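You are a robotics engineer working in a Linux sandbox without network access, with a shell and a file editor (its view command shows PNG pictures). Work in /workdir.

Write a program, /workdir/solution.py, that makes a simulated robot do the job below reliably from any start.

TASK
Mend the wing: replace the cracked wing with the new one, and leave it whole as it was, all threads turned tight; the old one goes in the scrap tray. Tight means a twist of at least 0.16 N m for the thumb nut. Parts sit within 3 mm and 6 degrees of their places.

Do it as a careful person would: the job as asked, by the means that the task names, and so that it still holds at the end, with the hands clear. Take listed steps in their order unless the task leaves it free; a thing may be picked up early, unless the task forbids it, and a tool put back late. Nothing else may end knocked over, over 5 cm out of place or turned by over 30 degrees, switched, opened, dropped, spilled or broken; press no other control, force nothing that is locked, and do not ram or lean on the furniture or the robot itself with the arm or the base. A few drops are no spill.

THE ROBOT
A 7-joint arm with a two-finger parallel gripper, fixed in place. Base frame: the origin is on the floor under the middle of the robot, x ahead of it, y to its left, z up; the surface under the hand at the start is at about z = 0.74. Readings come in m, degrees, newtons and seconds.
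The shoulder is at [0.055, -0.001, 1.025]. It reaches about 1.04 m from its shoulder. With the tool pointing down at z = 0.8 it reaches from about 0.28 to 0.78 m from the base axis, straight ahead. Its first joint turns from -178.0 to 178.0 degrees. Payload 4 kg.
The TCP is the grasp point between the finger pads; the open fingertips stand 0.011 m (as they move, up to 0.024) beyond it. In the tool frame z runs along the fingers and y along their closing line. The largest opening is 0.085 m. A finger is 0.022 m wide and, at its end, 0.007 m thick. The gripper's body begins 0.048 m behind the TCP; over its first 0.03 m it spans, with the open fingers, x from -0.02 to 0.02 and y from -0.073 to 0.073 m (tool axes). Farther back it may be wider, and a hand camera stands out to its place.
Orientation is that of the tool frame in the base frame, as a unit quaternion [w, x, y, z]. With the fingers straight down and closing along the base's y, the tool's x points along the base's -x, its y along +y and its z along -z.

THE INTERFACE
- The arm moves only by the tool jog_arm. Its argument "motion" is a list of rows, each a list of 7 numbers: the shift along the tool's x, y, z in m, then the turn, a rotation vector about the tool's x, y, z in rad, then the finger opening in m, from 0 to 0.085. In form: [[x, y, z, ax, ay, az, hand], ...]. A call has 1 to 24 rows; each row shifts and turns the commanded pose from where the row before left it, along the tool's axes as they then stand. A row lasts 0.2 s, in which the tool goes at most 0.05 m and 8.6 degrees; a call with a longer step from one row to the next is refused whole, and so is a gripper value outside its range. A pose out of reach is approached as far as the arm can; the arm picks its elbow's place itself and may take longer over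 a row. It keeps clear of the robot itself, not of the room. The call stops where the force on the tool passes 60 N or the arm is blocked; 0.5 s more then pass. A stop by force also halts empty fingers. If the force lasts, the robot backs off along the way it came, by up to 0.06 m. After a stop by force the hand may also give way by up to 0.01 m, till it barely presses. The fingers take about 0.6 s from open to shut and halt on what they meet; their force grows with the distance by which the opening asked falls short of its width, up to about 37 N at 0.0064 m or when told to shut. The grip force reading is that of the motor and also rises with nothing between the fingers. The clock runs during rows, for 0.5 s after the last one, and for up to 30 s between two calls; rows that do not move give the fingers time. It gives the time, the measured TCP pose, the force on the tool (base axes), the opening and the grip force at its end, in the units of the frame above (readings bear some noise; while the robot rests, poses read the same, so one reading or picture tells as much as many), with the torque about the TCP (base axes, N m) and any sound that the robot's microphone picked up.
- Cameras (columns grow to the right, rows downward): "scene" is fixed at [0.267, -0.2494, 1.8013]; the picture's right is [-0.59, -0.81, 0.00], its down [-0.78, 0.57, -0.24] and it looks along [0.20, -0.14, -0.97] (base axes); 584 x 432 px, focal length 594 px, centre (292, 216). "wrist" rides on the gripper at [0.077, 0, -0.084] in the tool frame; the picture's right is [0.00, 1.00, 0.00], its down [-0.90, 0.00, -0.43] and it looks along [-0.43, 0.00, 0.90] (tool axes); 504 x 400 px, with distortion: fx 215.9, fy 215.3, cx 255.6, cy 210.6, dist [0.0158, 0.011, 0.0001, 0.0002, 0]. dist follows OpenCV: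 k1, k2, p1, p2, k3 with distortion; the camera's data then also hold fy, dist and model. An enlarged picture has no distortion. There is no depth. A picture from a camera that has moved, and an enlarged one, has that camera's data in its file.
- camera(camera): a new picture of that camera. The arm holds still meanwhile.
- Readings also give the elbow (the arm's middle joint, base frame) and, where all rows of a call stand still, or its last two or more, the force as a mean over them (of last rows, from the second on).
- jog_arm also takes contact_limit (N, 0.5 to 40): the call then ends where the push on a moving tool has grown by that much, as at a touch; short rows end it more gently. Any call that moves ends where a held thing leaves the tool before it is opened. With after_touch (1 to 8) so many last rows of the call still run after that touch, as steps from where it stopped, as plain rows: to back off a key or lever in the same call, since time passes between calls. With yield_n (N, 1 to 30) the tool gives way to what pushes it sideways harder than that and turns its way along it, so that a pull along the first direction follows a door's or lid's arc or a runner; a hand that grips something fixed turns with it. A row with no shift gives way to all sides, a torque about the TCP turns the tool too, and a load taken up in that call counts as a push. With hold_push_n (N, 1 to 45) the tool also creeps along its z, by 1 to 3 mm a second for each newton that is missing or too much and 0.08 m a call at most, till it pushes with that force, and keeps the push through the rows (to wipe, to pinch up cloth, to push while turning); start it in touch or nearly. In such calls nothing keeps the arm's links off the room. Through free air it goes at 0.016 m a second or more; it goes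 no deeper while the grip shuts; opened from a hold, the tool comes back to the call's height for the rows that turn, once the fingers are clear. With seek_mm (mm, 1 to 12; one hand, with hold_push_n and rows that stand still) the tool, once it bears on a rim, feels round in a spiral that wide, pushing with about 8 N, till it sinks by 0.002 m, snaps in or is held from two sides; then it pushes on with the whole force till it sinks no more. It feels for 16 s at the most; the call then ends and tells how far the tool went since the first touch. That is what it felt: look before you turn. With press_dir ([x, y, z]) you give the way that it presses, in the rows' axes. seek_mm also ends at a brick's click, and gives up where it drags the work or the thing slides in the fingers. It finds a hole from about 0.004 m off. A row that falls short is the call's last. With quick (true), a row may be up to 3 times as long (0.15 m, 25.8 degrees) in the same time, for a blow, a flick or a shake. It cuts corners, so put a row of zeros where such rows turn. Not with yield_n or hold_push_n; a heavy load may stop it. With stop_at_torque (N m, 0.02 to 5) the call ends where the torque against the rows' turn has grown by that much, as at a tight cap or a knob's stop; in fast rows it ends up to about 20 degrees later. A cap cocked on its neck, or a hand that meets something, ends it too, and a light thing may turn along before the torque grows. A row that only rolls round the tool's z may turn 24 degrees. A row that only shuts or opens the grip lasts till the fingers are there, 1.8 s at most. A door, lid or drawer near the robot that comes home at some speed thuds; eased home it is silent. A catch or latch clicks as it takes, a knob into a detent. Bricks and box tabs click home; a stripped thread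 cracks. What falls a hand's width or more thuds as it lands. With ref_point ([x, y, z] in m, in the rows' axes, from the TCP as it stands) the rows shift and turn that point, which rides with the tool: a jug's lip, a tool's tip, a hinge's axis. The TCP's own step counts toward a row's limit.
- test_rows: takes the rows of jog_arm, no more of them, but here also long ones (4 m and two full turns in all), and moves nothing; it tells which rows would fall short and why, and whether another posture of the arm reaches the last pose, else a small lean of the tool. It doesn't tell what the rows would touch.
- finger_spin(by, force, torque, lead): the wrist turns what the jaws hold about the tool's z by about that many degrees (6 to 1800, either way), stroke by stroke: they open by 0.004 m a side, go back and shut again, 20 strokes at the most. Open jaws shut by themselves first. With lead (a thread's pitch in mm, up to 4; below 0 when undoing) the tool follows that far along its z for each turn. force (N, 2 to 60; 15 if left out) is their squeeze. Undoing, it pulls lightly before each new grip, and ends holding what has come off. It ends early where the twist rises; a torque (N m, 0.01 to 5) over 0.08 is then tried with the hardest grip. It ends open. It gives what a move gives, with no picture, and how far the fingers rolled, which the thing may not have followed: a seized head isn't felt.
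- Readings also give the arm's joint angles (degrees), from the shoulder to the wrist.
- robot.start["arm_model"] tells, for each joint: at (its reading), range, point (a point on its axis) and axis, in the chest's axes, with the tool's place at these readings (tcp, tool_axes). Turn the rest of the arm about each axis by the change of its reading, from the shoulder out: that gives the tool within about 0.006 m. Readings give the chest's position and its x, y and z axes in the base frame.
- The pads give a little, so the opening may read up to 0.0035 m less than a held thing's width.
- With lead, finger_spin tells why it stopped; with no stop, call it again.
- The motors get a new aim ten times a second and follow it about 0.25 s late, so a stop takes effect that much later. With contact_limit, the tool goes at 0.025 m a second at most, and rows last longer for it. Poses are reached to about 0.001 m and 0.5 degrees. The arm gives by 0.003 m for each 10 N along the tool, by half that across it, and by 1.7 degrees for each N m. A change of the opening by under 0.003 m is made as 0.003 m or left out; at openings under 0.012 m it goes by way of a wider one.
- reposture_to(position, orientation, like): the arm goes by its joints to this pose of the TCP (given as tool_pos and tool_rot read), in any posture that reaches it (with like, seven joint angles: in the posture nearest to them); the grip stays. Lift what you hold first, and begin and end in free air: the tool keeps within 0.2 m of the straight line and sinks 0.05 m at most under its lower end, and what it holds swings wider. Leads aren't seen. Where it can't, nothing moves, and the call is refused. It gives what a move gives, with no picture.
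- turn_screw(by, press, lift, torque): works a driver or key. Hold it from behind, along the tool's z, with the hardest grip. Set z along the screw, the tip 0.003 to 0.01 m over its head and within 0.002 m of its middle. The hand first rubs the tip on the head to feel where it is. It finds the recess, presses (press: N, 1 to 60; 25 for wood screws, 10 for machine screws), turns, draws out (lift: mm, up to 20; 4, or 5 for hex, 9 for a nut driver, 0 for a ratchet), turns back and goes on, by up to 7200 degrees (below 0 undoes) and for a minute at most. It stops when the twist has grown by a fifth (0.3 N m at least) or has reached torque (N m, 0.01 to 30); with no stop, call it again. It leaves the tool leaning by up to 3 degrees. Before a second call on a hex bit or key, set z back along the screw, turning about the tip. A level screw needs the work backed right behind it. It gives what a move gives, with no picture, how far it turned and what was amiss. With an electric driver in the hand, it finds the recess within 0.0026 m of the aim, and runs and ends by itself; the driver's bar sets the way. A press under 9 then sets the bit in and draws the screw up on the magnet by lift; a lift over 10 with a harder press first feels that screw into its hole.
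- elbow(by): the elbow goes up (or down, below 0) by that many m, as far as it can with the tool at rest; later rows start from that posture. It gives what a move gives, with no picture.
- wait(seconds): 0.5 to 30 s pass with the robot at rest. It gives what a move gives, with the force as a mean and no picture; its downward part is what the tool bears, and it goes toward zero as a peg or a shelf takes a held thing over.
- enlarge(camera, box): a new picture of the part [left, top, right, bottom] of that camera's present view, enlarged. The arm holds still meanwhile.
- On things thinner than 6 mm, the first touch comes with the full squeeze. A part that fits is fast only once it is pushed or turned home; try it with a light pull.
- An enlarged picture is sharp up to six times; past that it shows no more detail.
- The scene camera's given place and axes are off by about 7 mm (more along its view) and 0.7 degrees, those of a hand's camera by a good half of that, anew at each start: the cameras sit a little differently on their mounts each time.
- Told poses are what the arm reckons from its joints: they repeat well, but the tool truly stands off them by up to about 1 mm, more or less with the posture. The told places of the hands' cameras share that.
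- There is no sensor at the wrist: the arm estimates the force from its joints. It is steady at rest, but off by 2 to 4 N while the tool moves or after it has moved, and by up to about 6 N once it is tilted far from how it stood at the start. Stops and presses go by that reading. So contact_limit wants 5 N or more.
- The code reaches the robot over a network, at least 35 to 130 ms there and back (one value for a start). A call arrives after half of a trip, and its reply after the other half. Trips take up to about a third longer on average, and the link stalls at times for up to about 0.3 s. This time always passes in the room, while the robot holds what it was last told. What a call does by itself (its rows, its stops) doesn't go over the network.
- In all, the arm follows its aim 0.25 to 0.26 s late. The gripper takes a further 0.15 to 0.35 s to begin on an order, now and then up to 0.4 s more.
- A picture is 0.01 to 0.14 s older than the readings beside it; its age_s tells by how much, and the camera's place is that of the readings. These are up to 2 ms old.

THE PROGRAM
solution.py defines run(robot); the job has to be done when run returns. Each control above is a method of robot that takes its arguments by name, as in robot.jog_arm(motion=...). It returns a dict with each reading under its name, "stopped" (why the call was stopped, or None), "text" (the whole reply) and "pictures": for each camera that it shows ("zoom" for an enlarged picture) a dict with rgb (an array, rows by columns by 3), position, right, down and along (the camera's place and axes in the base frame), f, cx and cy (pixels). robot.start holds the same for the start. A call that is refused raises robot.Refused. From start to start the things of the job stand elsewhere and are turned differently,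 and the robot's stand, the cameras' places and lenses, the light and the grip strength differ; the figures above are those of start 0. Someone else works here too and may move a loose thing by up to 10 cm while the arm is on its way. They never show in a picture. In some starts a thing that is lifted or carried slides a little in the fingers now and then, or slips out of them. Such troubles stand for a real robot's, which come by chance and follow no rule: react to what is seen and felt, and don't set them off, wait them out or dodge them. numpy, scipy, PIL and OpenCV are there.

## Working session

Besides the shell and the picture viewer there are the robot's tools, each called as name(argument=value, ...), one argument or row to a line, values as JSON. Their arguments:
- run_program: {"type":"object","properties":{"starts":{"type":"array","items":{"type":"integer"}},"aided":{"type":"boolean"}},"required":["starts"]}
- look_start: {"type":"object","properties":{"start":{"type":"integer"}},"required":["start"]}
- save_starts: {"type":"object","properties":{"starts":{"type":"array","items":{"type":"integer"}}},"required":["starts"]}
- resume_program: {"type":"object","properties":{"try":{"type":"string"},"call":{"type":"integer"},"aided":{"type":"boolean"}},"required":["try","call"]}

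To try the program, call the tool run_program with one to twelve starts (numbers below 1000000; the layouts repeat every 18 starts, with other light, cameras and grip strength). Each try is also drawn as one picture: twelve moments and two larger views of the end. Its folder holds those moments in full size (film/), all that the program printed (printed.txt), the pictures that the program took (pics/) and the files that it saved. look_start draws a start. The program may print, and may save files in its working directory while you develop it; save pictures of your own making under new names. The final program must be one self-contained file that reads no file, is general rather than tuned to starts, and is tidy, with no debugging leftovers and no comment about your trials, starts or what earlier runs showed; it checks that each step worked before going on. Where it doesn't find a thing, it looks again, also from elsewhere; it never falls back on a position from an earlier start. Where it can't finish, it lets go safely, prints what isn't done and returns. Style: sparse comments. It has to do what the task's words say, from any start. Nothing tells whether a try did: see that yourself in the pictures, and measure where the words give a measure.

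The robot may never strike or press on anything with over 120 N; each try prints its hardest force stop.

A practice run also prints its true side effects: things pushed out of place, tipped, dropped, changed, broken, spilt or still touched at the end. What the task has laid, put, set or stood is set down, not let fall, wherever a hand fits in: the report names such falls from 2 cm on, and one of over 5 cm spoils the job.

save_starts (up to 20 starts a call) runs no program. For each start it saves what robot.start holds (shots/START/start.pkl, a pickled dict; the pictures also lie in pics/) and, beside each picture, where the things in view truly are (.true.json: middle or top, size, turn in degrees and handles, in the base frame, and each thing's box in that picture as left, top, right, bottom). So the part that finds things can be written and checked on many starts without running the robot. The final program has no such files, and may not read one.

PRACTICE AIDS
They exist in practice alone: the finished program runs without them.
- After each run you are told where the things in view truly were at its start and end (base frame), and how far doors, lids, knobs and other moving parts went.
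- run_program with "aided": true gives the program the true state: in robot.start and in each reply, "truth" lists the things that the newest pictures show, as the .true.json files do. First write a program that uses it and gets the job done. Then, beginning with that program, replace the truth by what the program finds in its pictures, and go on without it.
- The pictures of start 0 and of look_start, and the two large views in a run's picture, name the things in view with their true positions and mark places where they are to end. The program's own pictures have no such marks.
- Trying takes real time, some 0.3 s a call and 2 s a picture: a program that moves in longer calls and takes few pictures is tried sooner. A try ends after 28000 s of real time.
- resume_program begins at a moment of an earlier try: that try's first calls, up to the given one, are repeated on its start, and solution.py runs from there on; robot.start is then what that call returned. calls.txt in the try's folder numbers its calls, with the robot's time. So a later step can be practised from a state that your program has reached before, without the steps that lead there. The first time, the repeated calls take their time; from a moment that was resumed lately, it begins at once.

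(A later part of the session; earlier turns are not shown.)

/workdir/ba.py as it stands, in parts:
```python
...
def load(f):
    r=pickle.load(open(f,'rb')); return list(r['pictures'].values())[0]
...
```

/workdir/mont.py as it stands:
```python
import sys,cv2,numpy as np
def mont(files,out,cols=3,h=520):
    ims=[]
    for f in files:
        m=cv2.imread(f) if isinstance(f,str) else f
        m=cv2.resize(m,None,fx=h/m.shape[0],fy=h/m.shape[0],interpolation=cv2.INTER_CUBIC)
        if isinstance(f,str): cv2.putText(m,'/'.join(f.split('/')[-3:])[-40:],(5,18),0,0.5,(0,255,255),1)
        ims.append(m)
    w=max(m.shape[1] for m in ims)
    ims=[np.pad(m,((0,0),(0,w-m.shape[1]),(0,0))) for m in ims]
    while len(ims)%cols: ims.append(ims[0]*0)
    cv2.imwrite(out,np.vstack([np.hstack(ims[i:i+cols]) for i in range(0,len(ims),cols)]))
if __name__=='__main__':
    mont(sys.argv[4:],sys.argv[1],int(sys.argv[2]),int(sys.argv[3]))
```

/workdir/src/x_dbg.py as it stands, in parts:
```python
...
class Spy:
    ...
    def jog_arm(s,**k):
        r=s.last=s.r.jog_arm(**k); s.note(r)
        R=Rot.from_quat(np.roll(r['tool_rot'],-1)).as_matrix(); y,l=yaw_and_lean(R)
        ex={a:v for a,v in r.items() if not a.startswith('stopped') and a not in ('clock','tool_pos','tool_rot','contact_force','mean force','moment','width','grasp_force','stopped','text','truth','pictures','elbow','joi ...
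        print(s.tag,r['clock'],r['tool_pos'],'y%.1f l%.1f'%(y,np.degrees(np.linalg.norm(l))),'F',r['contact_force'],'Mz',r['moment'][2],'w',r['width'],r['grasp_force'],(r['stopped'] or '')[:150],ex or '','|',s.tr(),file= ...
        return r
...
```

run_program(
  starts=[16,7,2,6],
  aided=true,
)

```text
start 16: the program crashed; ended at 56 s after 38 calls; force stops 0; side effects: wg old is still touched; picture: runs/015_start16/film.png
truly, at the start (base frame, m): new wing middle [0.528, -0.169, 0.759], turned 21.0 degrees; wing clamp middle [0.619, -0.407, 0.82], turned -135.0 degrees; thumb nut middle [0.641, -0.384, 0.823], turned -135.0 degrees; thumb nut middle [0.596, -0.429, 0.823], turned -135.0 degrees; cracked wing middle [0.619, -0.407, 0.829], turned -135.0 degrees; scrap top [0.34, -0.533, 0.744], turned -133.0 degrees; scrap tray middle [0.34, -0.533, 0.758], turned -133.0 degrees
truly, at the end (base frame, m): new wing middle [0.528, -0.169, 0.759], turned 21.0 degrees; wing clamp middle [0.618, -0.407, 0.82], turned -135.0 degrees; thumb nut middle [0.641, -0.384, 0.823], turned -135.0 degrees; thumb nut middle [0.596, -0.429, 0.823], turned -141.0 degrees; cracked wing middle [0.619, -0.407, 0.829], turned -135.0 degrees; scrap top [0.34, -0.533, 0.744], turned -133.0 degrees; wing leaflet middle [0.81, -0.585, 0.873], turned -135.0 degrees; scrap tray middle [0.34, -0.533, 0.758], turned -133.0 degrees
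Traceback (most recent call last):
  File "solution.py", line 215, in run
    a.settle(at_height(st,z),R0,0.0008)
    ~~~~~~~~^^^^^^^^^^^^^^^^^^^^^^^^^^^
  File "solution.py", line 137, in settle
    self.jog([[*((p + 0.002 * UP - self.p) @ self.R), *rotvec(self.R.T @ R), self.hand],
    ~~~~~~~~^^^^^^^^^^^^^^^^^^^^^^^^^^^^^^^^^^^^^^^^^^^^^^^^^^^^^^^^^^^^^^^^^^^^^^^^^^^^
  File "solution.py", line 99, in jog
    self.reading = self.robot.jog_arm(motion=rows[i:i + 24], **options)
                   ~~~~~~~~~~~~~~~~~~^^^^^^^^^^^^^^^^^^^^^^^^^^^^^^^^^^
  File "solution.py", line 162, in jog_arm
    r=s.last=s.r.jog_arm(**k); s.note(r)
             ~~~~~~~~~~~^^^^^
Refused: row 1 steps farther than a row can; nothing moved

start 7: the program crashed; ended at 190 s after 98 calls; force stops 0; side effects: wg nut is still touched; picture: runs/015_start7/film.png
truly, at the start (base frame, m): new wing middle [0.726, -0.231, 0.759], turned -44.0 degrees; wing clamp middle [0.548, -0.407, 0.82], turned -135.0 degrees; thumb nut middle [0.571, -0.384, 0.823], turned -135.0 degrees; thumb nut middle [0.525, -0.429, 0.823], turned -135.0 degrees; cracked wing middle [0.549, -0.407, 0.829], turned -135.0 degrees; scrap top [0.262, -0.538, 0.744], turned -109.0 degrees
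truly, at the end (base frame, m): new wing middle [0.726, -0.231, 0.759], turned -44.0 degrees; wing clamp middle [0.548, -0.406, 0.82], turned -136.0 degrees; thumb nut middle [0.571, -0.384, 0.823], turned -135.0 degrees; thumb nut middle [0.525, -0.429, 0.825], turned -31.0 degrees; cracked wing middle [0.549, -0.407, 0.829], turned -135.0 degrees; scrap top [0.262, -0.538, 0.744], turned -109.0 degrees; wing leaflet middle [0.776, -0.58, 0.873], turned -134.0 degrees; scrap tray middle [0.262, -0.538, 0.758], turned -109.0 degrees
Traceback (most recent call last):
  File "solution.py", line 215, in run
    a.settle(at_height(st,z),R0,0.0008)
    ~~~~~~~~^^^^^^^^^^^^^^^^^^^^^^^^^^^
  File "solution.py", line 137, in settle
    self.jog([[*((p + 0.002 * UP - self.p) @ self.R), *rotvec(self.R.T @ R), self.hand],
    ~~~~~~~~^^^^^^^^^^^^^^^^^^^^^^^^^^^^^^^^^^^^^^^^^^^^^^^^^^^^^^^^^^^^^^^^^^^^^^^^^^^^
  File "solution.py", line 99, in jog
    self.reading = self.robot.jog_arm(motion=rows[i:i + 24], **options)
                   ~~~~~~~~~~~~~~~~~~^^^^^^^^^^^^^^^^^^^^^^^^^^^^^^^^^^
  File "solution.py", line 162, in jog_arm
    r=s.last=s.r.jog_arm(**k); s.note(r)
             ~~~~~~~~~~~^^^^^
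Refused: row 1 steps farther than a row can; nothing moved

start 2: the program crashed; ended at 684 s after 333 calls; force stops 0; side effects: wg new is still touched; wg old is still touched; picture: runs/015_start2/film.png
truly, at the start (base frame, m): new wing middle [0.514, -0.134, 0.759], turned 28.0 degrees; wing clamp middle [0.583, -0.371, 0.82], turned -135.0 degrees; thumb nut middle [0.606, -0.349, 0.823], turned -135.0 degrees; thumb nut middle [0.561, -0.394, 0.823], turned -135.0 degrees; cracked wing middle [0.584, -0.372, 0.829], turned -135.0 degrees; scrap top [0.315, -0.497, 0.744], turned -117.0 degrees; scrap tray middle [0.315, -0.497, 0.758], turned -117.0 degrees
truly, at the end (base frame, m): new wing middle [0.59, -0.36, 0.873], turned -132.0 degrees; wing clamp middle [0.584, -0.37, 0.821], turned -135.0 degrees; cracked wing middle [0.585, -0.372, 0.829], turned -135.0 degrees; scrap top [0.315, -0.497, 0.744], turned -117.0 degrees; scrap tray middle [0.315, -0.497, 0.758], turned -117.0 degrees; wing leaflet middle [0.668, -0.573, 0.873], turned -145.0 degrees
, 0.826] y74.0 t0 thumb[0.561, -0.394, 0.825] y-11.0 t0 crack[0.583, -0.372, 0.829] y-135.0 t0
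lift new w[0.514, -0.134, 0.759] y28.0 t0 wing [0.583, -0.371, 0.822] y-135.0 t3 thumb[0.606, -0.349, 0.826] y74.0 t0 thumb[0.561, -0.394, 0.825] y-11.0 t0 crack[0.583, -0.371, 0.83] y-135.0 t3
tray new w[0.514, -0.134, 0.759] y28.0 t0 wing [0.583, -0.372, 0.82] y-134.0 t0 thumb[0.606, -0.349, 0.826] y73.0 t0 thumb[0.561, -0.394, 0.825] y-12.0 t0 crack[0.583, -0.372, 0.829] y-135.0 t0
bare new w[0.514, -0.134, 0.759] y28.0 t0 wing [0.583, -0.372, 0.82] y-134.0 t0 thumb[0.606, -0.349, 0.826] y73.0 t0 thumb[0.561, -0.394, 0.825] y-12.0 t0 crack[0.583, -0.372, 0.829] y-135.0 t0
lift new w[0.515, -0.134, 0.778] y28.0 t0 wing [0.583, -0.372, 0.82] y-134.0 t0 thumb[0.606, -0.349, 0.826] y73.0 t0 thumb[0.561, -0.394, 0.825] y-12.0 t0 crack[0.583, -0.372, 0.829] y-135.0 t0
placed new w[0.587, -0.374, 0.867] y-135.0 t1 wing [0.583, -0.371, 0.82] y-135.0 t0 thumb[0.606, -0.349, 0.826] y73.0 t0 thumb[0.561, -0.394, 0.825] y-12.0 t0 crack[0.584, -0.372, 0.829] y-136.0 t0
Traceback (most recent call last):
  File "solution.py", line 267, in run
    a.move(g+0.025*UP,Rg,0.028); a.move(g,Rg,step=0.01,rest=1); a.settle(g,Rg); a.fingers(0.0); pic('clampheld',a.pos-0.025*UP,0.04)
                                                                ~~~~~~~~^^^^^^
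  File "solution.py", line 137, in settle
    self.jog([[*((p + 0.002 * UP - self.p) @ self.R), *rotvec(self.R.T @ R), self.hand],
    ~~~~~~~~^^^^^^^^^^^^^^^^^^^^^^^^^^^^^^^^^^^^^^^^^^^^^^^^^^^^^^^^^^^^^^^^^^^^^^^^^^^^
  File "solution.py", line 99, in jog
    self.reading = self.robot.jog_arm(motion=rows[i:i + 24], **options)
                   ~~~~~~~~~~~~~~~~~~^^^^^^^^^^^^^^^^^^^^^^^^^^^^^^^^^^
  File "solution.py", line 162, in jog_arm
    r=s.last=s.r.jog_arm(**k); s.note(r)
             ~~~~~~~~~~~^^^^^
Refused: row 1 steps farther than a row can; nothing moved

start 6: the program crashed; ended at 846 s after 512 calls; force stops 1, the hardest at 60 N; side effects: wg nut is still touched; picture: runs/015_start6/film.png
truly, at the start (base frame, m): new wing middle [0.648, -0.194, 0.759], turned -46.0 degrees; wing clamp middle [0.548, -0.407, 0.82], turned -135.0 degrees; thumb nut middle [0.571, -0.384, 0.823], turned -135.0 degrees; thumb nut middle [0.525, -0.429, 0.823], turned -135.0 degrees; cracked wing middle [0.549, -0.407, 0.829], turned -135.0 degrees; scrap top [0.318, -0.569, 0.744], turned -151.0 degrees; scrap tray middle [0.318, -0.569, 0.758], turned -151.0 degrees
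truly, at the end (base frame, m): new wing middle [0.549, -0.407, 0.829], turned -135.0 degrees; wing clamp middle [0.548, -0.406, 0.82], turned -134.0 degrees; thumb nut middle [0.571, -0.384, 0.828], turned -145.0 degrees; thumb nut middle [0.525, -0.429, 0.823], turned -72.0 degrees; cracked wing middle [0.317, -0.57, 0.763], turned -151.0 degrees; scrap top [0.318, -0.569, 0.744], turned -151.0 degrees; wing leaflet middle [0.721, -0.54, 0.873], turned -126.0 degrees; scrap tray middle [0.318, -0.569, 0.758], turned -151.0 degrees
] y-151.0 t0
lift new w[0.648, -0.194, 0.778] y-46.0 t0 wing [0.308, -0.265, 0.748] y-135.0 t0 thumb[0.329, -0.329, 0.747] y76.0 t0 thumb[0.401, -0.329, 0.747] y-95.0 t0 crack[0.317, -0.57, 0.763] y-151.0 t0
placed new w[0.549, -0.407, 0.829] y-135.0 t0 wing [0.308, -0.265, 0.748] y-135.0 t0 thumb[0.329, -0.329, 0.747] y76.0 t0 thumb[0.401, -0.329, 0.747] y-95.0 t0 crack[0.317, -0.57, 0.763] y-151.0 t0
clamp new w[0.549, -0.407, 0.829] y-135.0 t0 wing [0.548, -0.406, 0.82] y-135.0 t0 thumb[0.329, -0.329, 0.747] y76.0 t0 thumb[0.401, -0.329, 0.747] y-95.0 t0 crack[0.317, -0.57, 0.763] y-151.0 t0
seat 0.8494 new w[0.549, -0.407, 0.829] y-135.0 t0 wing [0.548, -0.406, 0.82] y-135.0 t0 thumb[0.329, -0.329, 0.747] y76.0 t0 thumb[0.525, -0.429, 0.829] y-45.0 t0 crack[0.317, -0.57, 0.763] y-151.0 t0
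done new w[0.549, -0.407, 0.829] y-135.0 t0 wing [0.548, -0.405, 0.82] y-135.0 t0 thumb[0.329, -0.329, 0.747] y76.0 t0 thumb[0.525, -0.429, 0.823] y-78.0 t0 crack[0.317, -0.57, 0.763] y-151.0 t0
seat 0.8497 new w[0.549, -0.407, 0.829] y-135.0 t0 wing [0.548, -0.405, 0.82] y-135.0 t0 thumb[0.571, -0.384, 0.83] y136.0 t0 thumb[0.525, -0.429, 0.823] y-78.0 t0 crack[0.317, -0.57, 0.763] y-151.0 t0
Traceback (most recent call last):
  File "solution.py", line 282, in run
    a.settle(at_height(st,z),R0,0.0008)
    ~~~~~~~~^^^^^^^^^^^^^^^^^^^^^^^^^^^
  File "solution.py", line 137, in settle
    self.jog([[*((p + 0.002 * UP - self.p) @ self.R), *rotvec(self.R.T @ R), self.hand],
    ~~~~~~~~^^^^^^^^^^^^^^^^^^^^^^^^^^^^^^^^^^^^^^^^^^^^^^^^^^^^^^^^^^^^^^^^^^^^^^^^^^^^
  File "solution.py", line 99, in jog
    self.reading = self.robot.jog_arm(motion=rows[i:i + 24], **options)
                   ~~~~~~~~~~~~~~~~~~^^^^^^^^^^^^^^^^^^^^^^^^^^^^^^^^^^
  File "solution.py", line 162, in jog_arm
    r=s.last=s.r.jog_arm(**k); s.note(r)
             ~~~~~~~~~~~^^^^^
Refused: row 1 steps farther than a row can; nothing moved
```

```bash
cd /workdir; cat > lg.py <<'E'
import sys,re
# lg.py run tagregex [from] [to] [things regex]
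L=[l.rstrip() for l in open(f'runs/{sys.argv[1]}/log.txt') if re.match(sys.argv[2],l)]
a=int(sys.argv[3]) if len(sys.argv)>3 else 0; b=int(sys.argv[4]) if len(sys.argv)>4 and sys.argv[4]!='e' else None
for l in L[a:b]:
    h,_,t=l.partition('|'); k=sys.argv[5] if len(sys.argv)>5 else 'NONE'
    print((h+' '.join(m for m in re.findall(r'\w[\w ]{4}\[.*?\] y\S+ t\S+',t) if re.match(k,m))).replace('0.','.').replace(', ',','))
E
python3 lg.py 015_start16 undo 0 e thumb; echo; python3 lg.py 015_start7 undo0 0 30 thumb;python3 lg.py 015_start7 undo0 -3 e thumb
```

```text
undo0 36.5 [.564,-.4603,.8998] y45.0 l.3 F [2.3,1.3,-.3] Mz .18 w .0315 .0   thumb[.641,-.384,.823] y-135.0 t0 thumb[.596,-.429,.823] y-135.0 t0
undo0 38.3 [.596,-.4288,.9] y.0 l.1 F [2.9,.1,-3.4] Mz -.14 w .0315 .0   thumb[.641,-.384,.823] y-135.0 t0 thumb[.596,-.429,.823] y-135.0 t0
undo0 39.7 [.5959,-.429,.8641] y.2 l.0 F [3.0,1.3,-1.1] Mz .05 w .0315 .1   thumb[.641,-.384,.823] y-135.0 t0 thumb[.596,-.429,.823] y-135.0 t0
undo0 41.0 [.5963,-.4293,.8517] y.2 l.4 F [1.2,3.6,7.8] Mz .09 w .0319 1.7   thumb[.641,-.384,.823] y-135.0 t0 thumb[.596,-.429,.823] y-135.0 t0
undo0 42.2 [.5962,-.4295,.8515] y-.1 l.5 F [-1.7,5.6,16.5] Mz .2 w .0323 3.1   thumb[.641,-.384,.823] y-135.0 t0 thumb[.596,-.429,.823] y-135.0 t0
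undo0 43.4 [.5962,-.4297,.8514] y.0 l.7 F [-3.0,5.5,24.4] Mz .15 w .0327 4.7   thumb[.641,-.384,.823] y-135.0 t0 thumb[.596,-.429,.823] y-135.0 t0
undo0 44.5 [.5964,-.4298,.8512] y.2 l.5 F [-6.9,8.3,33.2] Mz .22 w .0331 6.0   thumb[.641,-.384,.823] y-135.0 t0 thumb[.596,-.429,.823] y-135.0 t0
undo0 45.7 [.5963,-.4299,.8511] y.2 l.6 F [-7.2,9.4,4.4] Mz .21 w .0334 7.5   thumb[.641,-.384,.823] y-135.0 t0 thumb[.596,-.429,.823] y-135.0 t0
undo0 46.9 [.5965,-.4293,.8507] y.2 l.4 F [-11.1,12.2,48.4] Mz .43 w .0346 1.5   thumb[.641,-.384,.823] y-135.0 t0 thumb[.596,-.429,.823] y-135.0 t0
undo0 48.5 [.6009,-.436,.8367] y-.5 l2.8 F [4.4,-3.2,31.6] Mz .28 w .0384 1.7   thumb[.641,-.384,.823] y-135.0 t0 thumb[.596,-.429,.823] y-141.0 t0
undo0 55.8 [.5975,-.4404,.838] y74.1 l2.8 F [-3.5,5.4,5.1] Mz -.08 w .0312 2.6 stopped in row 5: the held thing left the tool; the commanded pose is now the measured one  thumb[.641,-.384,.823] y-135.0 t0 thumb[.596,-.429,.823] y-141.0 t0

undo0 35.1 [.4933,-.461,.8998] y45.0 l.1 F [-.9,-.3,-.2] Mz -.14 w .0316 .1   thumb[.571,-.384,.823] y-135.0 t0 thumb[.525,-.429,.823] y-135.0 t0
undo0 36.8 [.5247,-.4284,.8989] y-.1 l.2 F [.0,.6,-.8] Mz -.01 w .0316 .1   thumb[.571,-.384,.823] y-135.0 t0 thumb[.525,-.429,.823] y-135.0 t0
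undo0 38.2 [.5243,-.4293,.8636] y.0 l.1 F [.1,.1,2.0] Mz .01 w .0316 .0   thumb[.571,-.384,.823] y-135.0 t0 thumb[.525,-.429,.823] y-135.0 t0
undo0 39.6 [.5248,-.43,.8516] y.1 l.5 F [-4.2,.4,1.3] Mz .01 w .0319 1.7   thumb[.571,-.384,.823] y-135.0 t0 thumb[.525,-.429,.823] y-135.0 t0
undo0 4.7 [.5249,-.4301,.8515] y.1 l.3 F [-5.8,2.1,2.1] Mz .03 w .0324 3.4   thumb[.571,-.384,.823] y-135.0 t0 thumb[.525,-.429,.823] y-135.0 t0
undo0 41.9 [.5247,-.4278,.8503] y.2 l.8 F [-8.3,7.0,3.3] Mz .1 w .0331 6.4   thumb[.571,-.384,.823] y-135.0 t0 thumb[.525,-.429,.823] y-135.0 t0
undo0 43.1 [.5251,-.4293,.8506] y.2 l.7 F [-9.5,7.8,37.0] Mz .14 w .0331 7.3   thumb[.571,-.384,.823] y-135.0 t0 thumb[.525,-.429,.823] y-135.0 t0
undo0 44.2 [.5249,-.4308,.8507] y.2 l.6 F [-1.9,8.5,46.0] Mz .18 w .0336 7.9   thumb[.571,-.384,.823] y-135.0 t0 thumb[.525,-.429,.823] y-135.0 t0
undo0 45.9 [.5278,-.4245,.8434] y.5 l.4 F [-5.4,9.2,34.2] Mz .1 w .0396 19.6   thumb[.571,-.384,.823] y-135.0 t0 thumb[.525,-.429,.823] y-134.0 t0
undo0 47.6 [.5286,-.4368,.8367] y-.2 l2.7 F [2.4,-3.2,29.3] Mz .23 w .0372 9.2   thumb[.571,-.384,.823] y-135.0 t0 thumb[.525,-.429,.823] y-139.0 t0
undo0 6.8 [.5324,-.4363,.8351] y1.8 l3.0 F [6.2,-3.4,25.9] Mz 1.37 w .0367 8.2   thumb[.571,-.384,.823] y-135.0 t0 thumb[.525,-.429,.823] y-12.0 t0
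undo0 62.5 [.5234,-.429,.84] y-2.2 l1.3 F [7.9,-4.5,17.9] Mz .14 w .0329 2.8   thumb[.571,-.384,.823] y-135.0 t0 thumb[.525,-.429,.823] y-131.0 t0
undo0 63.7 [.5222,-.4288,.8404] y.0 l.8 F [4.9,-6.3,13.7] Mz .07 w .0329 3.8   thumb[.571,-.384,.823] y-135.0 t0 thumb[.525,-.429,.823] y-131.0 t0
undo0 64.8 [.5222,-.4286,.8403] y-.3 l.7 F [1.8,-5.6,9.3] Mz .08 w .0329 3.9   thumb[.571,-.384,.823] y-135.0 t0 thumb[.525,-.429,.823] y-132.0 t0
undo0 66.0 [.5221,-.4286,.8404] y-.5 l.5 F [.2,-7.1,3.5] Mz .1 w .0329 3.8   thumb[.571,-.384,.823] y-135.0 t0 thumb[.525,-.429,.823] y-132.0 t0
undo0 68.0 [.5224,-.4285,.8418] y-.3 l.7 F [-3.5,-5.4,2.3] Mz .04 w .0331 5.0   thumb[.571,-.384,.823] y-135.0 t0 thumb[.525,-.429,.823] y-132.0 t0
undo0 69.3 [.5264,-.4283,.8474] y.0 l.3 F [-.4,-1.9,4.4] Mz -.06 w .0312 .0 stopped in row 3: the held thing left the tool; the commanded pose is now the measured one  thumb[.571,-.384,.823] y-135.0 t0 thumb[.525,-.429,.823] y-131.0 t0
undo0 73.5 [.5254,-.4277,.8488] y-.1 l.8 F [-3.9,2.3,9.1] Mz .1 w .0331 1.6   thumb[.571,-.384,.823] y-135.0 t0 thumb[.525,-.429,.823] y-123.0 t0
undo0 75.4 [.5255,-.428,.8489] y.1 l.2 F [-3.3,3.5,13.0] Mz .08 w .0316 4.4   thumb[.571,-.384,.823] y-135.0 t0 thumb[.525,-.429,.823] y-123.0 t0
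undo0 77.1 [.526,-.4277,.847] y.2 l.1 F [-4.7,6.7,16.6] Mz .03 w .0329 7.6   thumb[.571,-.384,.823] y-135.0 t0 thumb[.525,-.429,.823] y-123.0 t0
undo0 78.2 [.5266,-.4286,.8409] y-.1 l.4 F [-.5,4.2,4.7] Mz .12 w .0336 4.3   thumb[.571,-.384,.823] y-135.0 t0 thumb[.525,-.429,.823] y-123.0 t0
undo0 79.6 [.5238,-.4306,.8438] y-.0 l.2 F [-.2,-1.3,2.6] Mz -.07 w .0319 .1 stopped in row 3: the held thing left the tool; the commanded pose is now the measured one  thumb[.571,-.384,.823] y-135.0 t0 thumb[.525,-.429,.823] y-123.0 t0
undo0 8.8 [.525,-.4295,.8457] y-.0 l.2 F [-2.0,-.4,2.9] Mz -.05 w .0316 .2   thumb[.571,-.384,.823] y-135.0 t0 thumb[.525,-.429,.823] y-123.0 t0
undo0 85.1 [.5251,-.4288,.847] y-.2 l.2 F [-3.0,.3,5.8] Mz .1 w .0329 1.2   thumb[.571,-.384,.823] y-135.0 t0 thumb[.525,-.429,.823] y-103.0 t0
undo0 86.3 [.5251,-.4277,.846] y-.1 l.2 F [-2.8,1.6,6.5] Mz .12 w .0331 1.4   thumb[.571,-.384,.823] y-135.0 t0 thumb[.525,-.429,.823] y-103.0 t0
undo0 87.4 [.5252,-.4282,.8463] y.5 l.3 F [-3.3,2.1,7.1] Mz .08 w .0331 2.2   thumb[.571,-.384,.823] y-135.0 t0 thumb[.525,-.429,.823] y-103.0 t0
undo0 88.6 [.5252,-.428,.8458] y.0 l.1 F [-3.4,3.5,8.7] Mz .07 w .0336 2.6   thumb[.571,-.384,.823] y-135.0 t0 thumb[.525,-.429,.823] y-103.0 t0
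undo0 89.9 [.5253,-.4282,.8457] y.0 l.1 F [-2.8,3.6,9.6] Mz .05 w .0336 3.1   thumb[.571,-.384,.823] y-135.0 t0 thumb[.525,-.429,.823] y-103.0 t0
undo0 91.0 [.5253,-.429,.8457] y.1 l.2 F [-4.6,5.1,11.0] Mz .01 w .0336 3.8   thumb[.571,-.384,.823] y-135.0 t0 thumb[.525,-.429,.823] y-102.0 t0
undo0 95.1 [.525,-.4322,.8444] y-.1 l.2 F [-1.2,.3,4.5] Mz .1 w .0329 .5   thumb[.571,-.384,.823] y-135.0 t0 thumb[.525,-.429,.824] y-54.0 t0
undo0 186.3 [.525,-.4305,.8475] y-.3 l.1 F [-2.2,.8,4.7] Mz .06 w .0336 .1   thumb[.571,-.384,.823] y-135.0 t0 thumb[.525,-.429,.825] y-78.0 t0
undo0 187.5 [.5251,-.4286,.8489] y-.1 l.0 F [-.1,.6,4.0] Mz .09 w .0331 .6   thumb[.571,-.384,.823] y-135.0 t0 thumb[.525,-.429,.825] y-78.0 t0
undo0 19.0 [.53,-.4346,.8538] y44.7 l1.4 F [-.8,-1.2,2.6] Mz .05 w .0103 .0 stopped in row 4: the held thing left the tool; the commanded pose is now the measured one  thumb[.571,-.384,.823] y-135.0 t0 thumb[.525,-.429,.825] y-32.0 t0
```

```bash
cd /workdir && sed -i "s/    print((h+\(.*\)).replace('0.','.').replace(', ',','))/    print(re.sub(r'(?<!\\\\d)0\\\\.','.',(h+\1)).replace(', ',','))/" lg.py && cat lg.py | tail -1; python3 lg.py 015_start6 'noclamp|pregrip|wingheld|oldheld' 0 14 'crack'; echo;  python3 lg.py 015_start6 'newheld|newdown' 0 e 'new'; echo; python3 lg.py 015_start6 'nonuts|clampheld|clampdown' 0 e 'wing'; ls runs/015_start6/*.pkl | xargs -n1 basename | tr '\n' ' '
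```

```text
    print(re.sub(r'(?<!\d)0\.','.',(h+' '.join(m for m in re.findall(r'\w[\w ]{4}\[.*?\] y\S+ t\S+',t) if re.match(k,m)))).replace(', ',','))
noclamp 437.8 [.5759,-.4352,.8994] y44.9 l.3 F [-1.2,.2,2.8] Mz -.08 w .016 .0  {'stops so far': '1,the hardest at 60 N'} crack[.549,-.408,.829] y-135.0 t0
noclamp 439.0 [.576,-.4351,.8756] y45.0 l.3 F [-.2,-1.0,2.9] Mz -.02 w .016 .0  {'stops so far': '1,the hardest at 60 N'} crack[.549,-.408,.829] y-135.0 t0
noclamp 440.9 [.5759,-.4347,.8502] y45.0 l.3 F [-.6,-.1,2.9] Mz .17 w .016 .1  {'stops so far': '1,the hardest at 60 N'} crack[.549,-.408,.829] y-135.0 t0
noclamp 442.1 [.576,-.4348,.8519] y45.0 l.3 F [.3,-.6,1.6] Mz -.12 w .016 .0  {'stops so far': '1,the hardest at 60 N'} crack[.549,-.408,.829] y-135.0 t0
pregrip 443.8 [.576,-.4348,.8519] y45.0 l.3 F [.2,-.6,1.6] Mz -.12 w .0025 24.1  {'stops so far': '1,the hardest at 60 N'} crack[.549,-.408,.829] y-135.0 t0
pregrip 444.8 [.576,-.4348,.8519] y45.0 l.3 F [.2,-.7,1.6] Mz -.11 w .0025 24.8  {'stops so far': '1,the hardest at 60 N'} crack[.549,-.408,.829] y-135.0 t0
wingheld 447.3 [.5759,-.4346,.8781] y45.0 l.3 F [.0,.8,.4] Mz .01 w .0025 24.6  {'stops so far': '1,the hardest at 60 N'} crack[.549,-.407,.855] y-135.0 t0
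wingheld 448.4 [.5759,-.4345,.8896] y45.0 l.3 F [.2,1.0,1.4] Mz .04 w .0025 24.4  {'stops so far': '1,the hardest at 60 N'} crack[.549,-.407,.867] y-135.0 t0
oldheld 450.9 [.3374,-.6018,.8884] y29.2 l.0 F [1.8,.0,3.4] Mz .01 w .0025 24.5  {'stops so far': '1,the hardest at 60 N'} crack[.319,-.569,.86] y-151.0 t1
oldheld 452.6 [.3364,-.6015,.798] y29.1 l.2 F [1.1,-1.1,2.4] Mz .09 w .0025 24.5  {'stops so far': '1,the hardest at 60 N'} crack[.318,-.569,.769] y-151.0 t1
oldheld 454.9 [.3368,-.6026,.7912] y29.1 l.3 F [.5,-.6,2.7] Mz .05 w .0025 25.0 stopped in row 8: the force on the tool changed by as much as was asked; the commanded pose now lies on the row's line,as far along as the tool got {'stops so far': '1,the hardest at 60 N'} crack[.318,-.569,.763] y-151.0 t0
oldheld 456.2 [.3359,-.6027,.7912] y29.2 l.2 F [1.2,-.9,1.8] Mz -.02 w .016 .2  {'stops so far': '1,the hardest at 60 N'} crack[.317,-.57,.763] y-151.0 t0
oldheld 457.2 [.3365,-.6026,.8415] y29.2 l.2 F [.7,.4,1.7] Mz -.11 w .016 .1  {'stops so far': '1,the hardest at 60 N'} crack[.317,-.57,.763] y-151.0 t0
oldheld 458.3 [.3367,-.6023,.9002] y29.2 l.2 F [.1,-.7,1.7] Mz -.08 w .016 .1  {'stops so far': '1,the hardest at 60 N'} crack[.317,-.57,.763] y-151.0 t0

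newheld 486.4 [.6755,-.1676,.8903] y-46.2 l.2 F [-.4,-.2,.8] Mz .05 w .0025 24.8  {'stops so far': '1,the hardest at 60 N'} new w[.648,-.194,.868] y-46.0 t0
newheld 489.6 [.4782,-.3357,.8908] y-134.8 l.2 F [-.9,.3,1.0] Mz -.09 w .0025 24.8  {'stops so far': '1,the hardest at 60 N'} new w[.451,-.309,.861] y-135.0 t1
newheld 491.0 [.5763,-.4344,.8857] y-134.7 l.3 F [-.9,-.6,.6] Mz -.07 w .0025 24.1  {'stops so far': '1,the hardest at 60 N'} new w[.549,-.407,.856] y-135.0 t1
newheld 492.1 [.5762,-.4333,.8782] y-134.7 l.2 F [.5,-.8,.4] Mz -.11 w .0025 24.7  {'stops so far': '1,the hardest at 60 N'} new w[.549,-.407,.849] y-135.0 t1
newheld 495.8 [.5762,-.4346,.8569] y-134.7 l.3 F [-1.3,-1.4,2.0] Mz -.04 w .0025 24.1 stopped in row 14: the force on the tool changed by as much as was asked; the commanded pose now lies on the row's line,as far along as the tool got {'stops so far': '1,the hardest at 60 N'} new w[.549,-.407,.83] y-135.0 t2
newdown 497.2 [.5763,-.4346,.8571] y-134.7 l.2 F [-1.2,-1.3,2.3] Mz -.05 w .016 .1  {'stops so far': '1,the hardest at 60 N'} new w[.549,-.407,.829] y-135.0 t0
newdown 498.1 [.5755,-.4342,.8977] y-134.7 l.2 F [-.5,1.3,.1] Mz .06 w .016 .1  {'stops so far': '1,the hardest at 60 N'} new w[.549,-.407,.829] y-135.0 t0
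newdown 503.2 [.4935,-.4591,.8995] y44.9 l.4 F [1.2,.8,2.2] Mz -.08 w .016 .0  {'stops so far': '1,the hardest at 60 N'} new w[.549,-.407,.829] y-135.0 t0
newdown 504.4 [.4937,-.4593,.8895] y44.7 l.4 F [.1,-1.2,.4] Mz .01 w .016 .0  {'stops so far': '1,the hardest at 60 N'} new w[.549,-.407,.829] y-135.0 t0

nonuts 408.8 [.4927,-.4616,.9009] y45.0 l.3 F [-.2,-.1,1.7] Mz .02 w .0403 .1  {'stops so far': '1,the hardest at 60 N'} wing [.547,-.407,.82] y-135.0 t0
nonuts 409.9 [.5464,-.4078,.9009] y44.9 l.3 F [-.1,-.7,.7] Mz .13 w .0283 .0  {'stops so far': '1,the hardest at 60 N'} wing [.547,-.407,.82] y-135.0 t0
nonuts 411.3 [.5466,-.4073,.8657] y45.0 l.3 F [-.9,-.2,1.0] Mz .07 w .0283 .0  {'stops so far': '1,the hardest at 60 N'} wing [.547,-.407,.82] y-135.0 t0
nonuts 412.6 [.5466,-.4074,.8432] y45.0 l.3 F [.4,-.8,2.0] Mz .18 w .0283 .1  {'stops so far': '1,the hardest at 60 N'} wing [.547,-.407,.82] y-135.0 t0
nonuts 413.8 [.5466,-.4075,.8427] y45.0 l.3 F [.8,-.8,1.6] Mz .17 w .0283 .1  {'stops so far': '1,the hardest at 60 N'} wing [.547,-.407,.82] y-135.0 t0
nonuts 415.0 [.5472,-.4073,.8424] y44.9 l.1 F [.3,-.1,2.9] Mz .11 w .0283 .0  {'stops so far': '1,the hardest at 60 N'} wing [.547,-.407,.82] y-135.0 t0
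nonuts 416.5 [.5473,-.4073,.8429] y44.9 l.1 F [.5,.6,4.0] Mz .09 w .014 30.4  {'stops so far': '1,the hardest at 60 N'} wing [.548,-.407,.821] y-135.0 t1
clampheld 418.8 [.5468,-.4073,.8647] y44.9 l.1 F [-.2,-1.0,.8] Mz -.13 w .014 29.3  {'stops so far': '1,the hardest at 60 N'} wing [.547,-.407,.842] y-135.0 t1
clampheld 420.0 [.5474,-.4077,.8944] y44.9 l.1 F [-.8,1.0,.9] Mz -.06 w .014 29.5  {'stops so far': '1,the hardest at 60 N'} wing [.548,-.407,.872] y-135.0 t1
clampheld 420.9 [.547,-.4073,.9003] y44.9 l.1 F [-1.5,.2,.7] Mz -.03 w .014 30.0  {'stops so far': '1,the hardest at 60 N'} wing [.547,-.407,.878] y-135.0 t1
clampheld 423.1 [.3078,-.2646,.9005] y44.9 l.1 F [.2,-.5,1.8] Mz -.06 w .014 29.9  {'stops so far': '1,the hardest at 60 N'} wing [.308,-.265,.878] y-135.0 t1
clampheld 424.8 [.3073,-.2645,.7825] y44.9 l.1 F [-.2,-.6,1.4] Mz .1 w .014 29.5  {'stops so far': '1,the hardest at 60 N'} wing [.308,-.264,.76] y-135.0 t1
clampheld 427.4 [.3076,-.2652,.7706] y44.9 l.1 F [.7,-1.3,2.1] Mz -.05 w .014 29.6 stopped in row 9: the force on the tool changed by as much as was asked; the commanded pose now lies on the row's line,as far along as the tool got {'stops so far': '1,the hardest at 60 N'} wing [.308,-.265,.748] y-135.0 t1
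clampheld 428.6 [.3077,-.2652,.7706] y44.9 l.1 F [.8,-1.4,1.8] Mz -.04 w .03 .1  {'stops so far': '1,the hardest at 60 N'} wing [.308,-.265,.748] y-135.0 t0
clampheld 429.7 [.3081,-.2647,.8108] y44.9 l.1 F [.0,.0,1.5] Mz -.06 w .03 .1  {'stops so far': '1,the hardest at 60 N'} wing [.308,-.265,.748] y-135.0 t0
clampheld 430.9 [.3074,-.2648,.9002] y44.9 l.1 F [-.8,.5,1.9] Mz -.06 w .03 .0  {'stops so far': '1,the hardest at 60 N'} wing [.308,-.265,.748] y-135.0 t0
clampheld 433.8 [.2826,-.604,.9593] y44.9 l.1 F [-.7,1.4,1.7] Mz .05 w .03 .1  {'stops so far': '1,the hardest at 60 N'} wing [.308,-.265,.748] y-135.0 t0
clampheld 517.0 [.3071,-.2647,.9] y45.2 l.3 F [.2,-1.4,1.2] Mz -.04 w .014 29.5  {'stops so far': '1,the hardest at 60 N'} wing [.308,-.265,.875] y-135.0 t0
clampheld 519.1 [.5485,-.4054,.9003] y45.3 l.1 F [.1,-1.3,1.4] Mz .11 w .014 29.9  {'stops so far': '1,the hardest at 60 N'} wing [.549,-.405,.875] y-135.0 t0
clampheld 520.5 [.5477,-.4059,.8646] y45.2 l.2 F [-.9,-.6,2.0] Mz .06 w .014 30.0  {'stops so far': '1,the hardest at 60 N'} wing [.548,-.406,.836] y-135.0 t0
clampheld 521.8 [.5476,-.4058,.8645] y45.2 l.2 F [.2,-.1,1.4] Mz .11 w .014 29.7  {'stops so far': '1,the hardest at 60 N'} wing [.548,-.406,.836] y-135.0 t0
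clampheld 522.9 [.5476,-.4062,.8649] y44.7 l.2 F [.1,.1,2.0] Mz -.01 w .014 29.8  {'stops so far': '1,the hardest at 60 N'} wing [.548,-.406,.836] y-135.0 t0
clampheld 525.9 [.5477,-.4062,.8491] y44.7 l.2 F [.0,1.6,3.2] Mz -.04 w .014 30.3 stopped in row 12: the force on the tool changed by as much as was asked; the commanded pose now lies on the row's line,as far along as the tool got {'stops so far': '1,the hardest at 60 N'} wing [.548,-.406,.821] y-135.0 t0
clampdown 527.1 [.5477,-.4061,.8491] y44.7 l.2 F [.1,1.5,2.7] Mz -.04 w .028 .0  {'stops so far': '1,the hardest at 60 N'} wing [.548,-.406,.82] y-135.0 t0
clampdown 528.0 [.5478,-.4063,.8891] y44.8 l.3 F [-.4,-.3,1.3] Mz -.1 w .028 .1  {'stops so far': '1,the hardest at 60 N'} wing [.548,-.406,.82] y-135.0 t0
clampdown 528.8 [.5478,-.4066,.8997] y44.8 l.3 F [-.3,-.4,1.5] Mz -.09 w .028 .1  {'stops so far': '1,the hardest at 60 N'} wing [.548,-.406,.82] y-135.0 t0
clampdown 529.9 [.4941,-.4607,.9003] y45.3 l.1 F [-.7,.9,2.8] Mz .07 w .028 .1  {'stops so far': '1,the hardest at 60 N'} wing [.548,-.406,.82] y-135.0 t0
clampdown 531.1 [.4941,-.4615,.8902] y45.3 l.2 F [-.6,.0,2.0] Mz -.09 w .028 .1  {'stops so far': '1,the hardest at 60 N'} wing [.548,-.406,.82] y-135.0 t0
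p001__s.pkl p002_survey_w.pkl p003_mount_w.pkl p004_mount_z.pkl p005_cal_z.pkl p006_cal_z.pkl p007_cal_z.pkl p008_cal_z.pkl p009_cal_z.pkl p010_cal_z.pkl p011_mount_w.pkl p012_nutheld_z.pkl p013_nutheld_w.pkl p014_nutheld_z.pkl p015_nutheld_z.pkl p016_nutheld_z.pkl p017_nutheld_w.pkl p018_nutheld_z.pkl p019_nutheld_z.pkl p020_nonuts_w.pkl p021_nonuts_z.pkl p022_clampheld_w.pkl p023_clampheld_z.pkl p024_clampheld_w.pkl p025_clampheld_z.pkl p026_clampheld_w.pkl p027_clampheld_z.pkl p028_tray_w.pkl p029_tray_z.pkl p030_noclamp_w.pkl p031_noclamp_z.pkl p032_pregrip_w.pkl p033_pregrip_z.pkl p034_wingheld_w.pkl p035_wingheld_z.pkl p036_oldheld_w.pkl p037_oldheld_z.pkl p038_oldheld_w.pkl p039_bare_w.pkl p040_bare_z.pkl p041_bare_z.pkl p042_new_w.pkl p043_new_z.pkl p044_new_w.pkl p045_new_z.pkl p046_new_z.pkl p047_pregrip_w.pkl p048_pregrip_z.pkl p049_wingheld_w.pkl p050_wingheld_z.pkl p051_newheld_w.pkl p052_newheld_z.pkl p053_newheld_w.pkl p054_newheld_z.pkl p055_newheld_z.pkl p056_newdown_z.pkl p057_newon_w.pkl p058_newon_z.pkl p059_clamp_w.pkl p060_clamp_z.pkl p061_clampheld_w.pkl p062_clampheld_z.pkl p063_clampheld_w.pkl p064_clampheld_z.pkl p065_clampdown_z.pkl p066_clampon_w.pkl p067_clampon_z.pkl p068_nut_w.pkl p069_nut_z.pkl p070_nutheld_z.pkl p071_nutheld_w.pkl p072_nutheld_z.pkl p073_do0_z.pkl p074_do0_z.pkl p075_do0_z.pkl p076_do0_z.pkl p077_do0_z.pkl p078_do0_z.pkl p079_do0_z.pkl p080_do0_z.pkl p081_do0_z.pkl p082_do0_z.pkl p083_do0_z.pkl p084_do0_z.pkl p085_nut_w.pkl p086_nut_z.pkl p087_nutheld_z.pkl p088_nutheld_w.pkl p089_nutheld_z.pkl p090_do1_z.pkl p091_do1_z.pkl p092_do1_z.pkl p093_do1_z.pkl 
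```

```bash
cd /workdir && cat > pv.py <<'E'
import sys,glob,pickle,cv2,numpy as np
from mont import mont
# pv.py cols h globs...
ims=[]
for g in sys.argv[3:]:
    for f in sorted(glob.glob('runs/'+g+'*.pkl')):
        m=pickle.load(open(f,'rb'))['rgb'][:,:,::-1].copy(); cv2.putText(m,f[5:-4],(3,14),0,0.5,(0,255,255),1); ims.append(m)
mont(ims,'v/a.png',int(sys.argv[1]),int(sys.argv[2]))
E
python3 pv.py 4 380 '015_start6/*nonuts_z' '015_start6/*clampheld_z' '015_start6/*oldheld_z' '015_start6/*bare_z' '015_start6/*newheld_z' '015_start6/*newdown_z' '015_start6/*newon_z' '015_start6/*_clamp_z' '015_start6/*clampdown_z'
```

```text
(no output)
```

View /workdir/v/a.png

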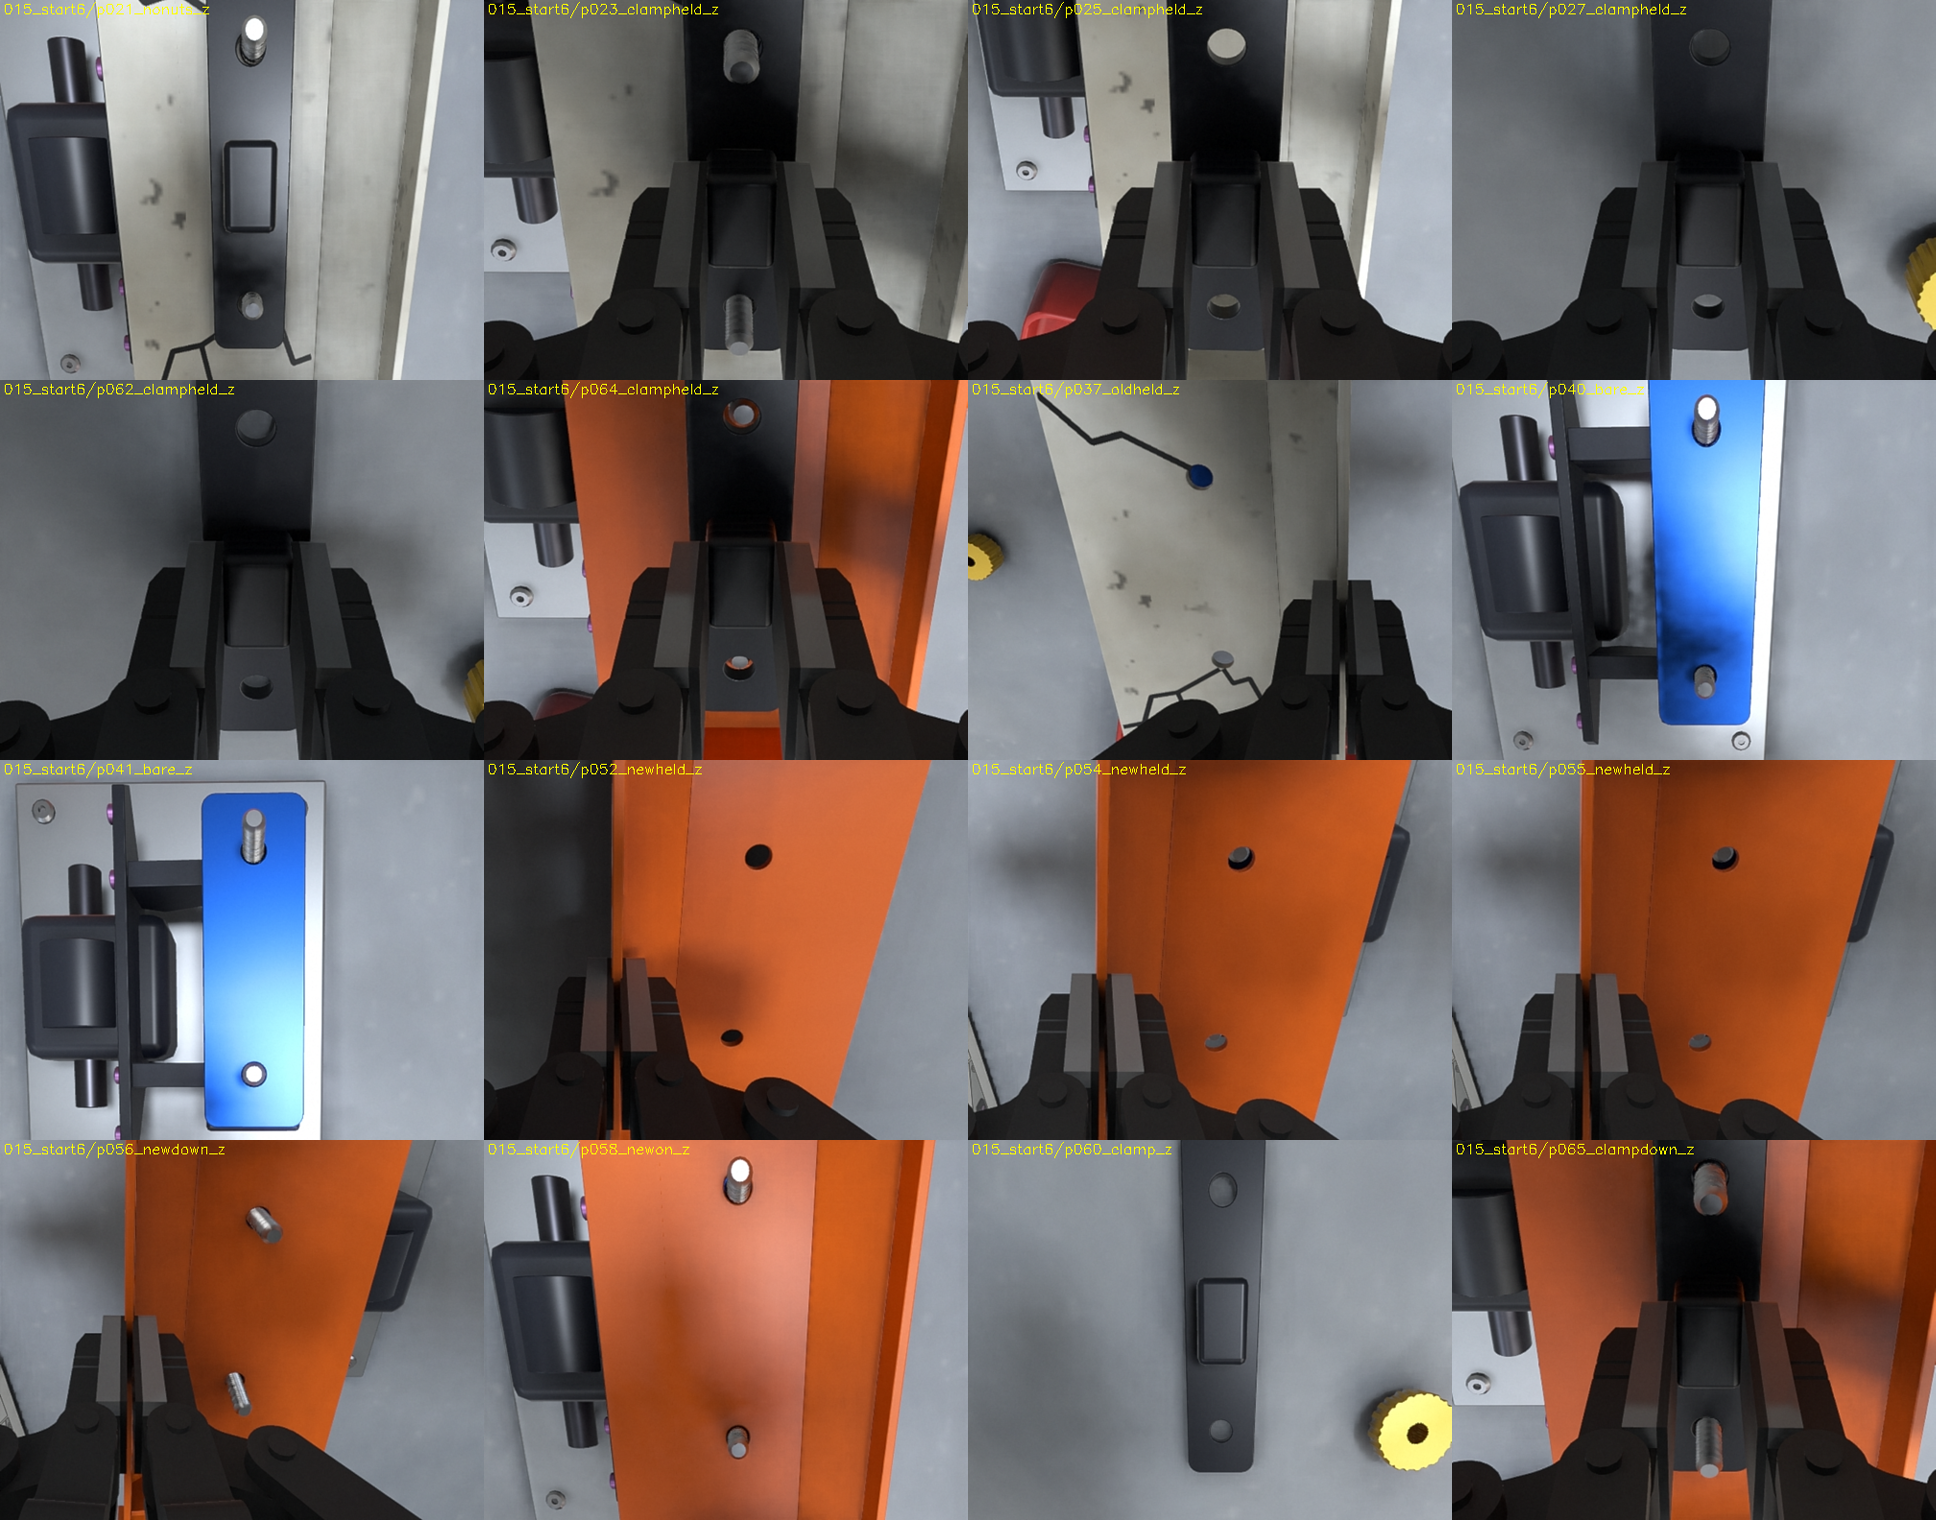

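```bash
cd /workdir && sed -i "s/'stopped','text','truth'/'stops so far','stopped','text','truth'/" src/x_dbg.py; python3 pv.py 6 250 '015_start16/*cal_z' '015_start7/*cal_z' '015_start2/*cal_z' '015_start6/*nutheld_z'  '015_start6/*_nut_z' '015_start6/p07[3-8]*'
```

```text
(no output)
```

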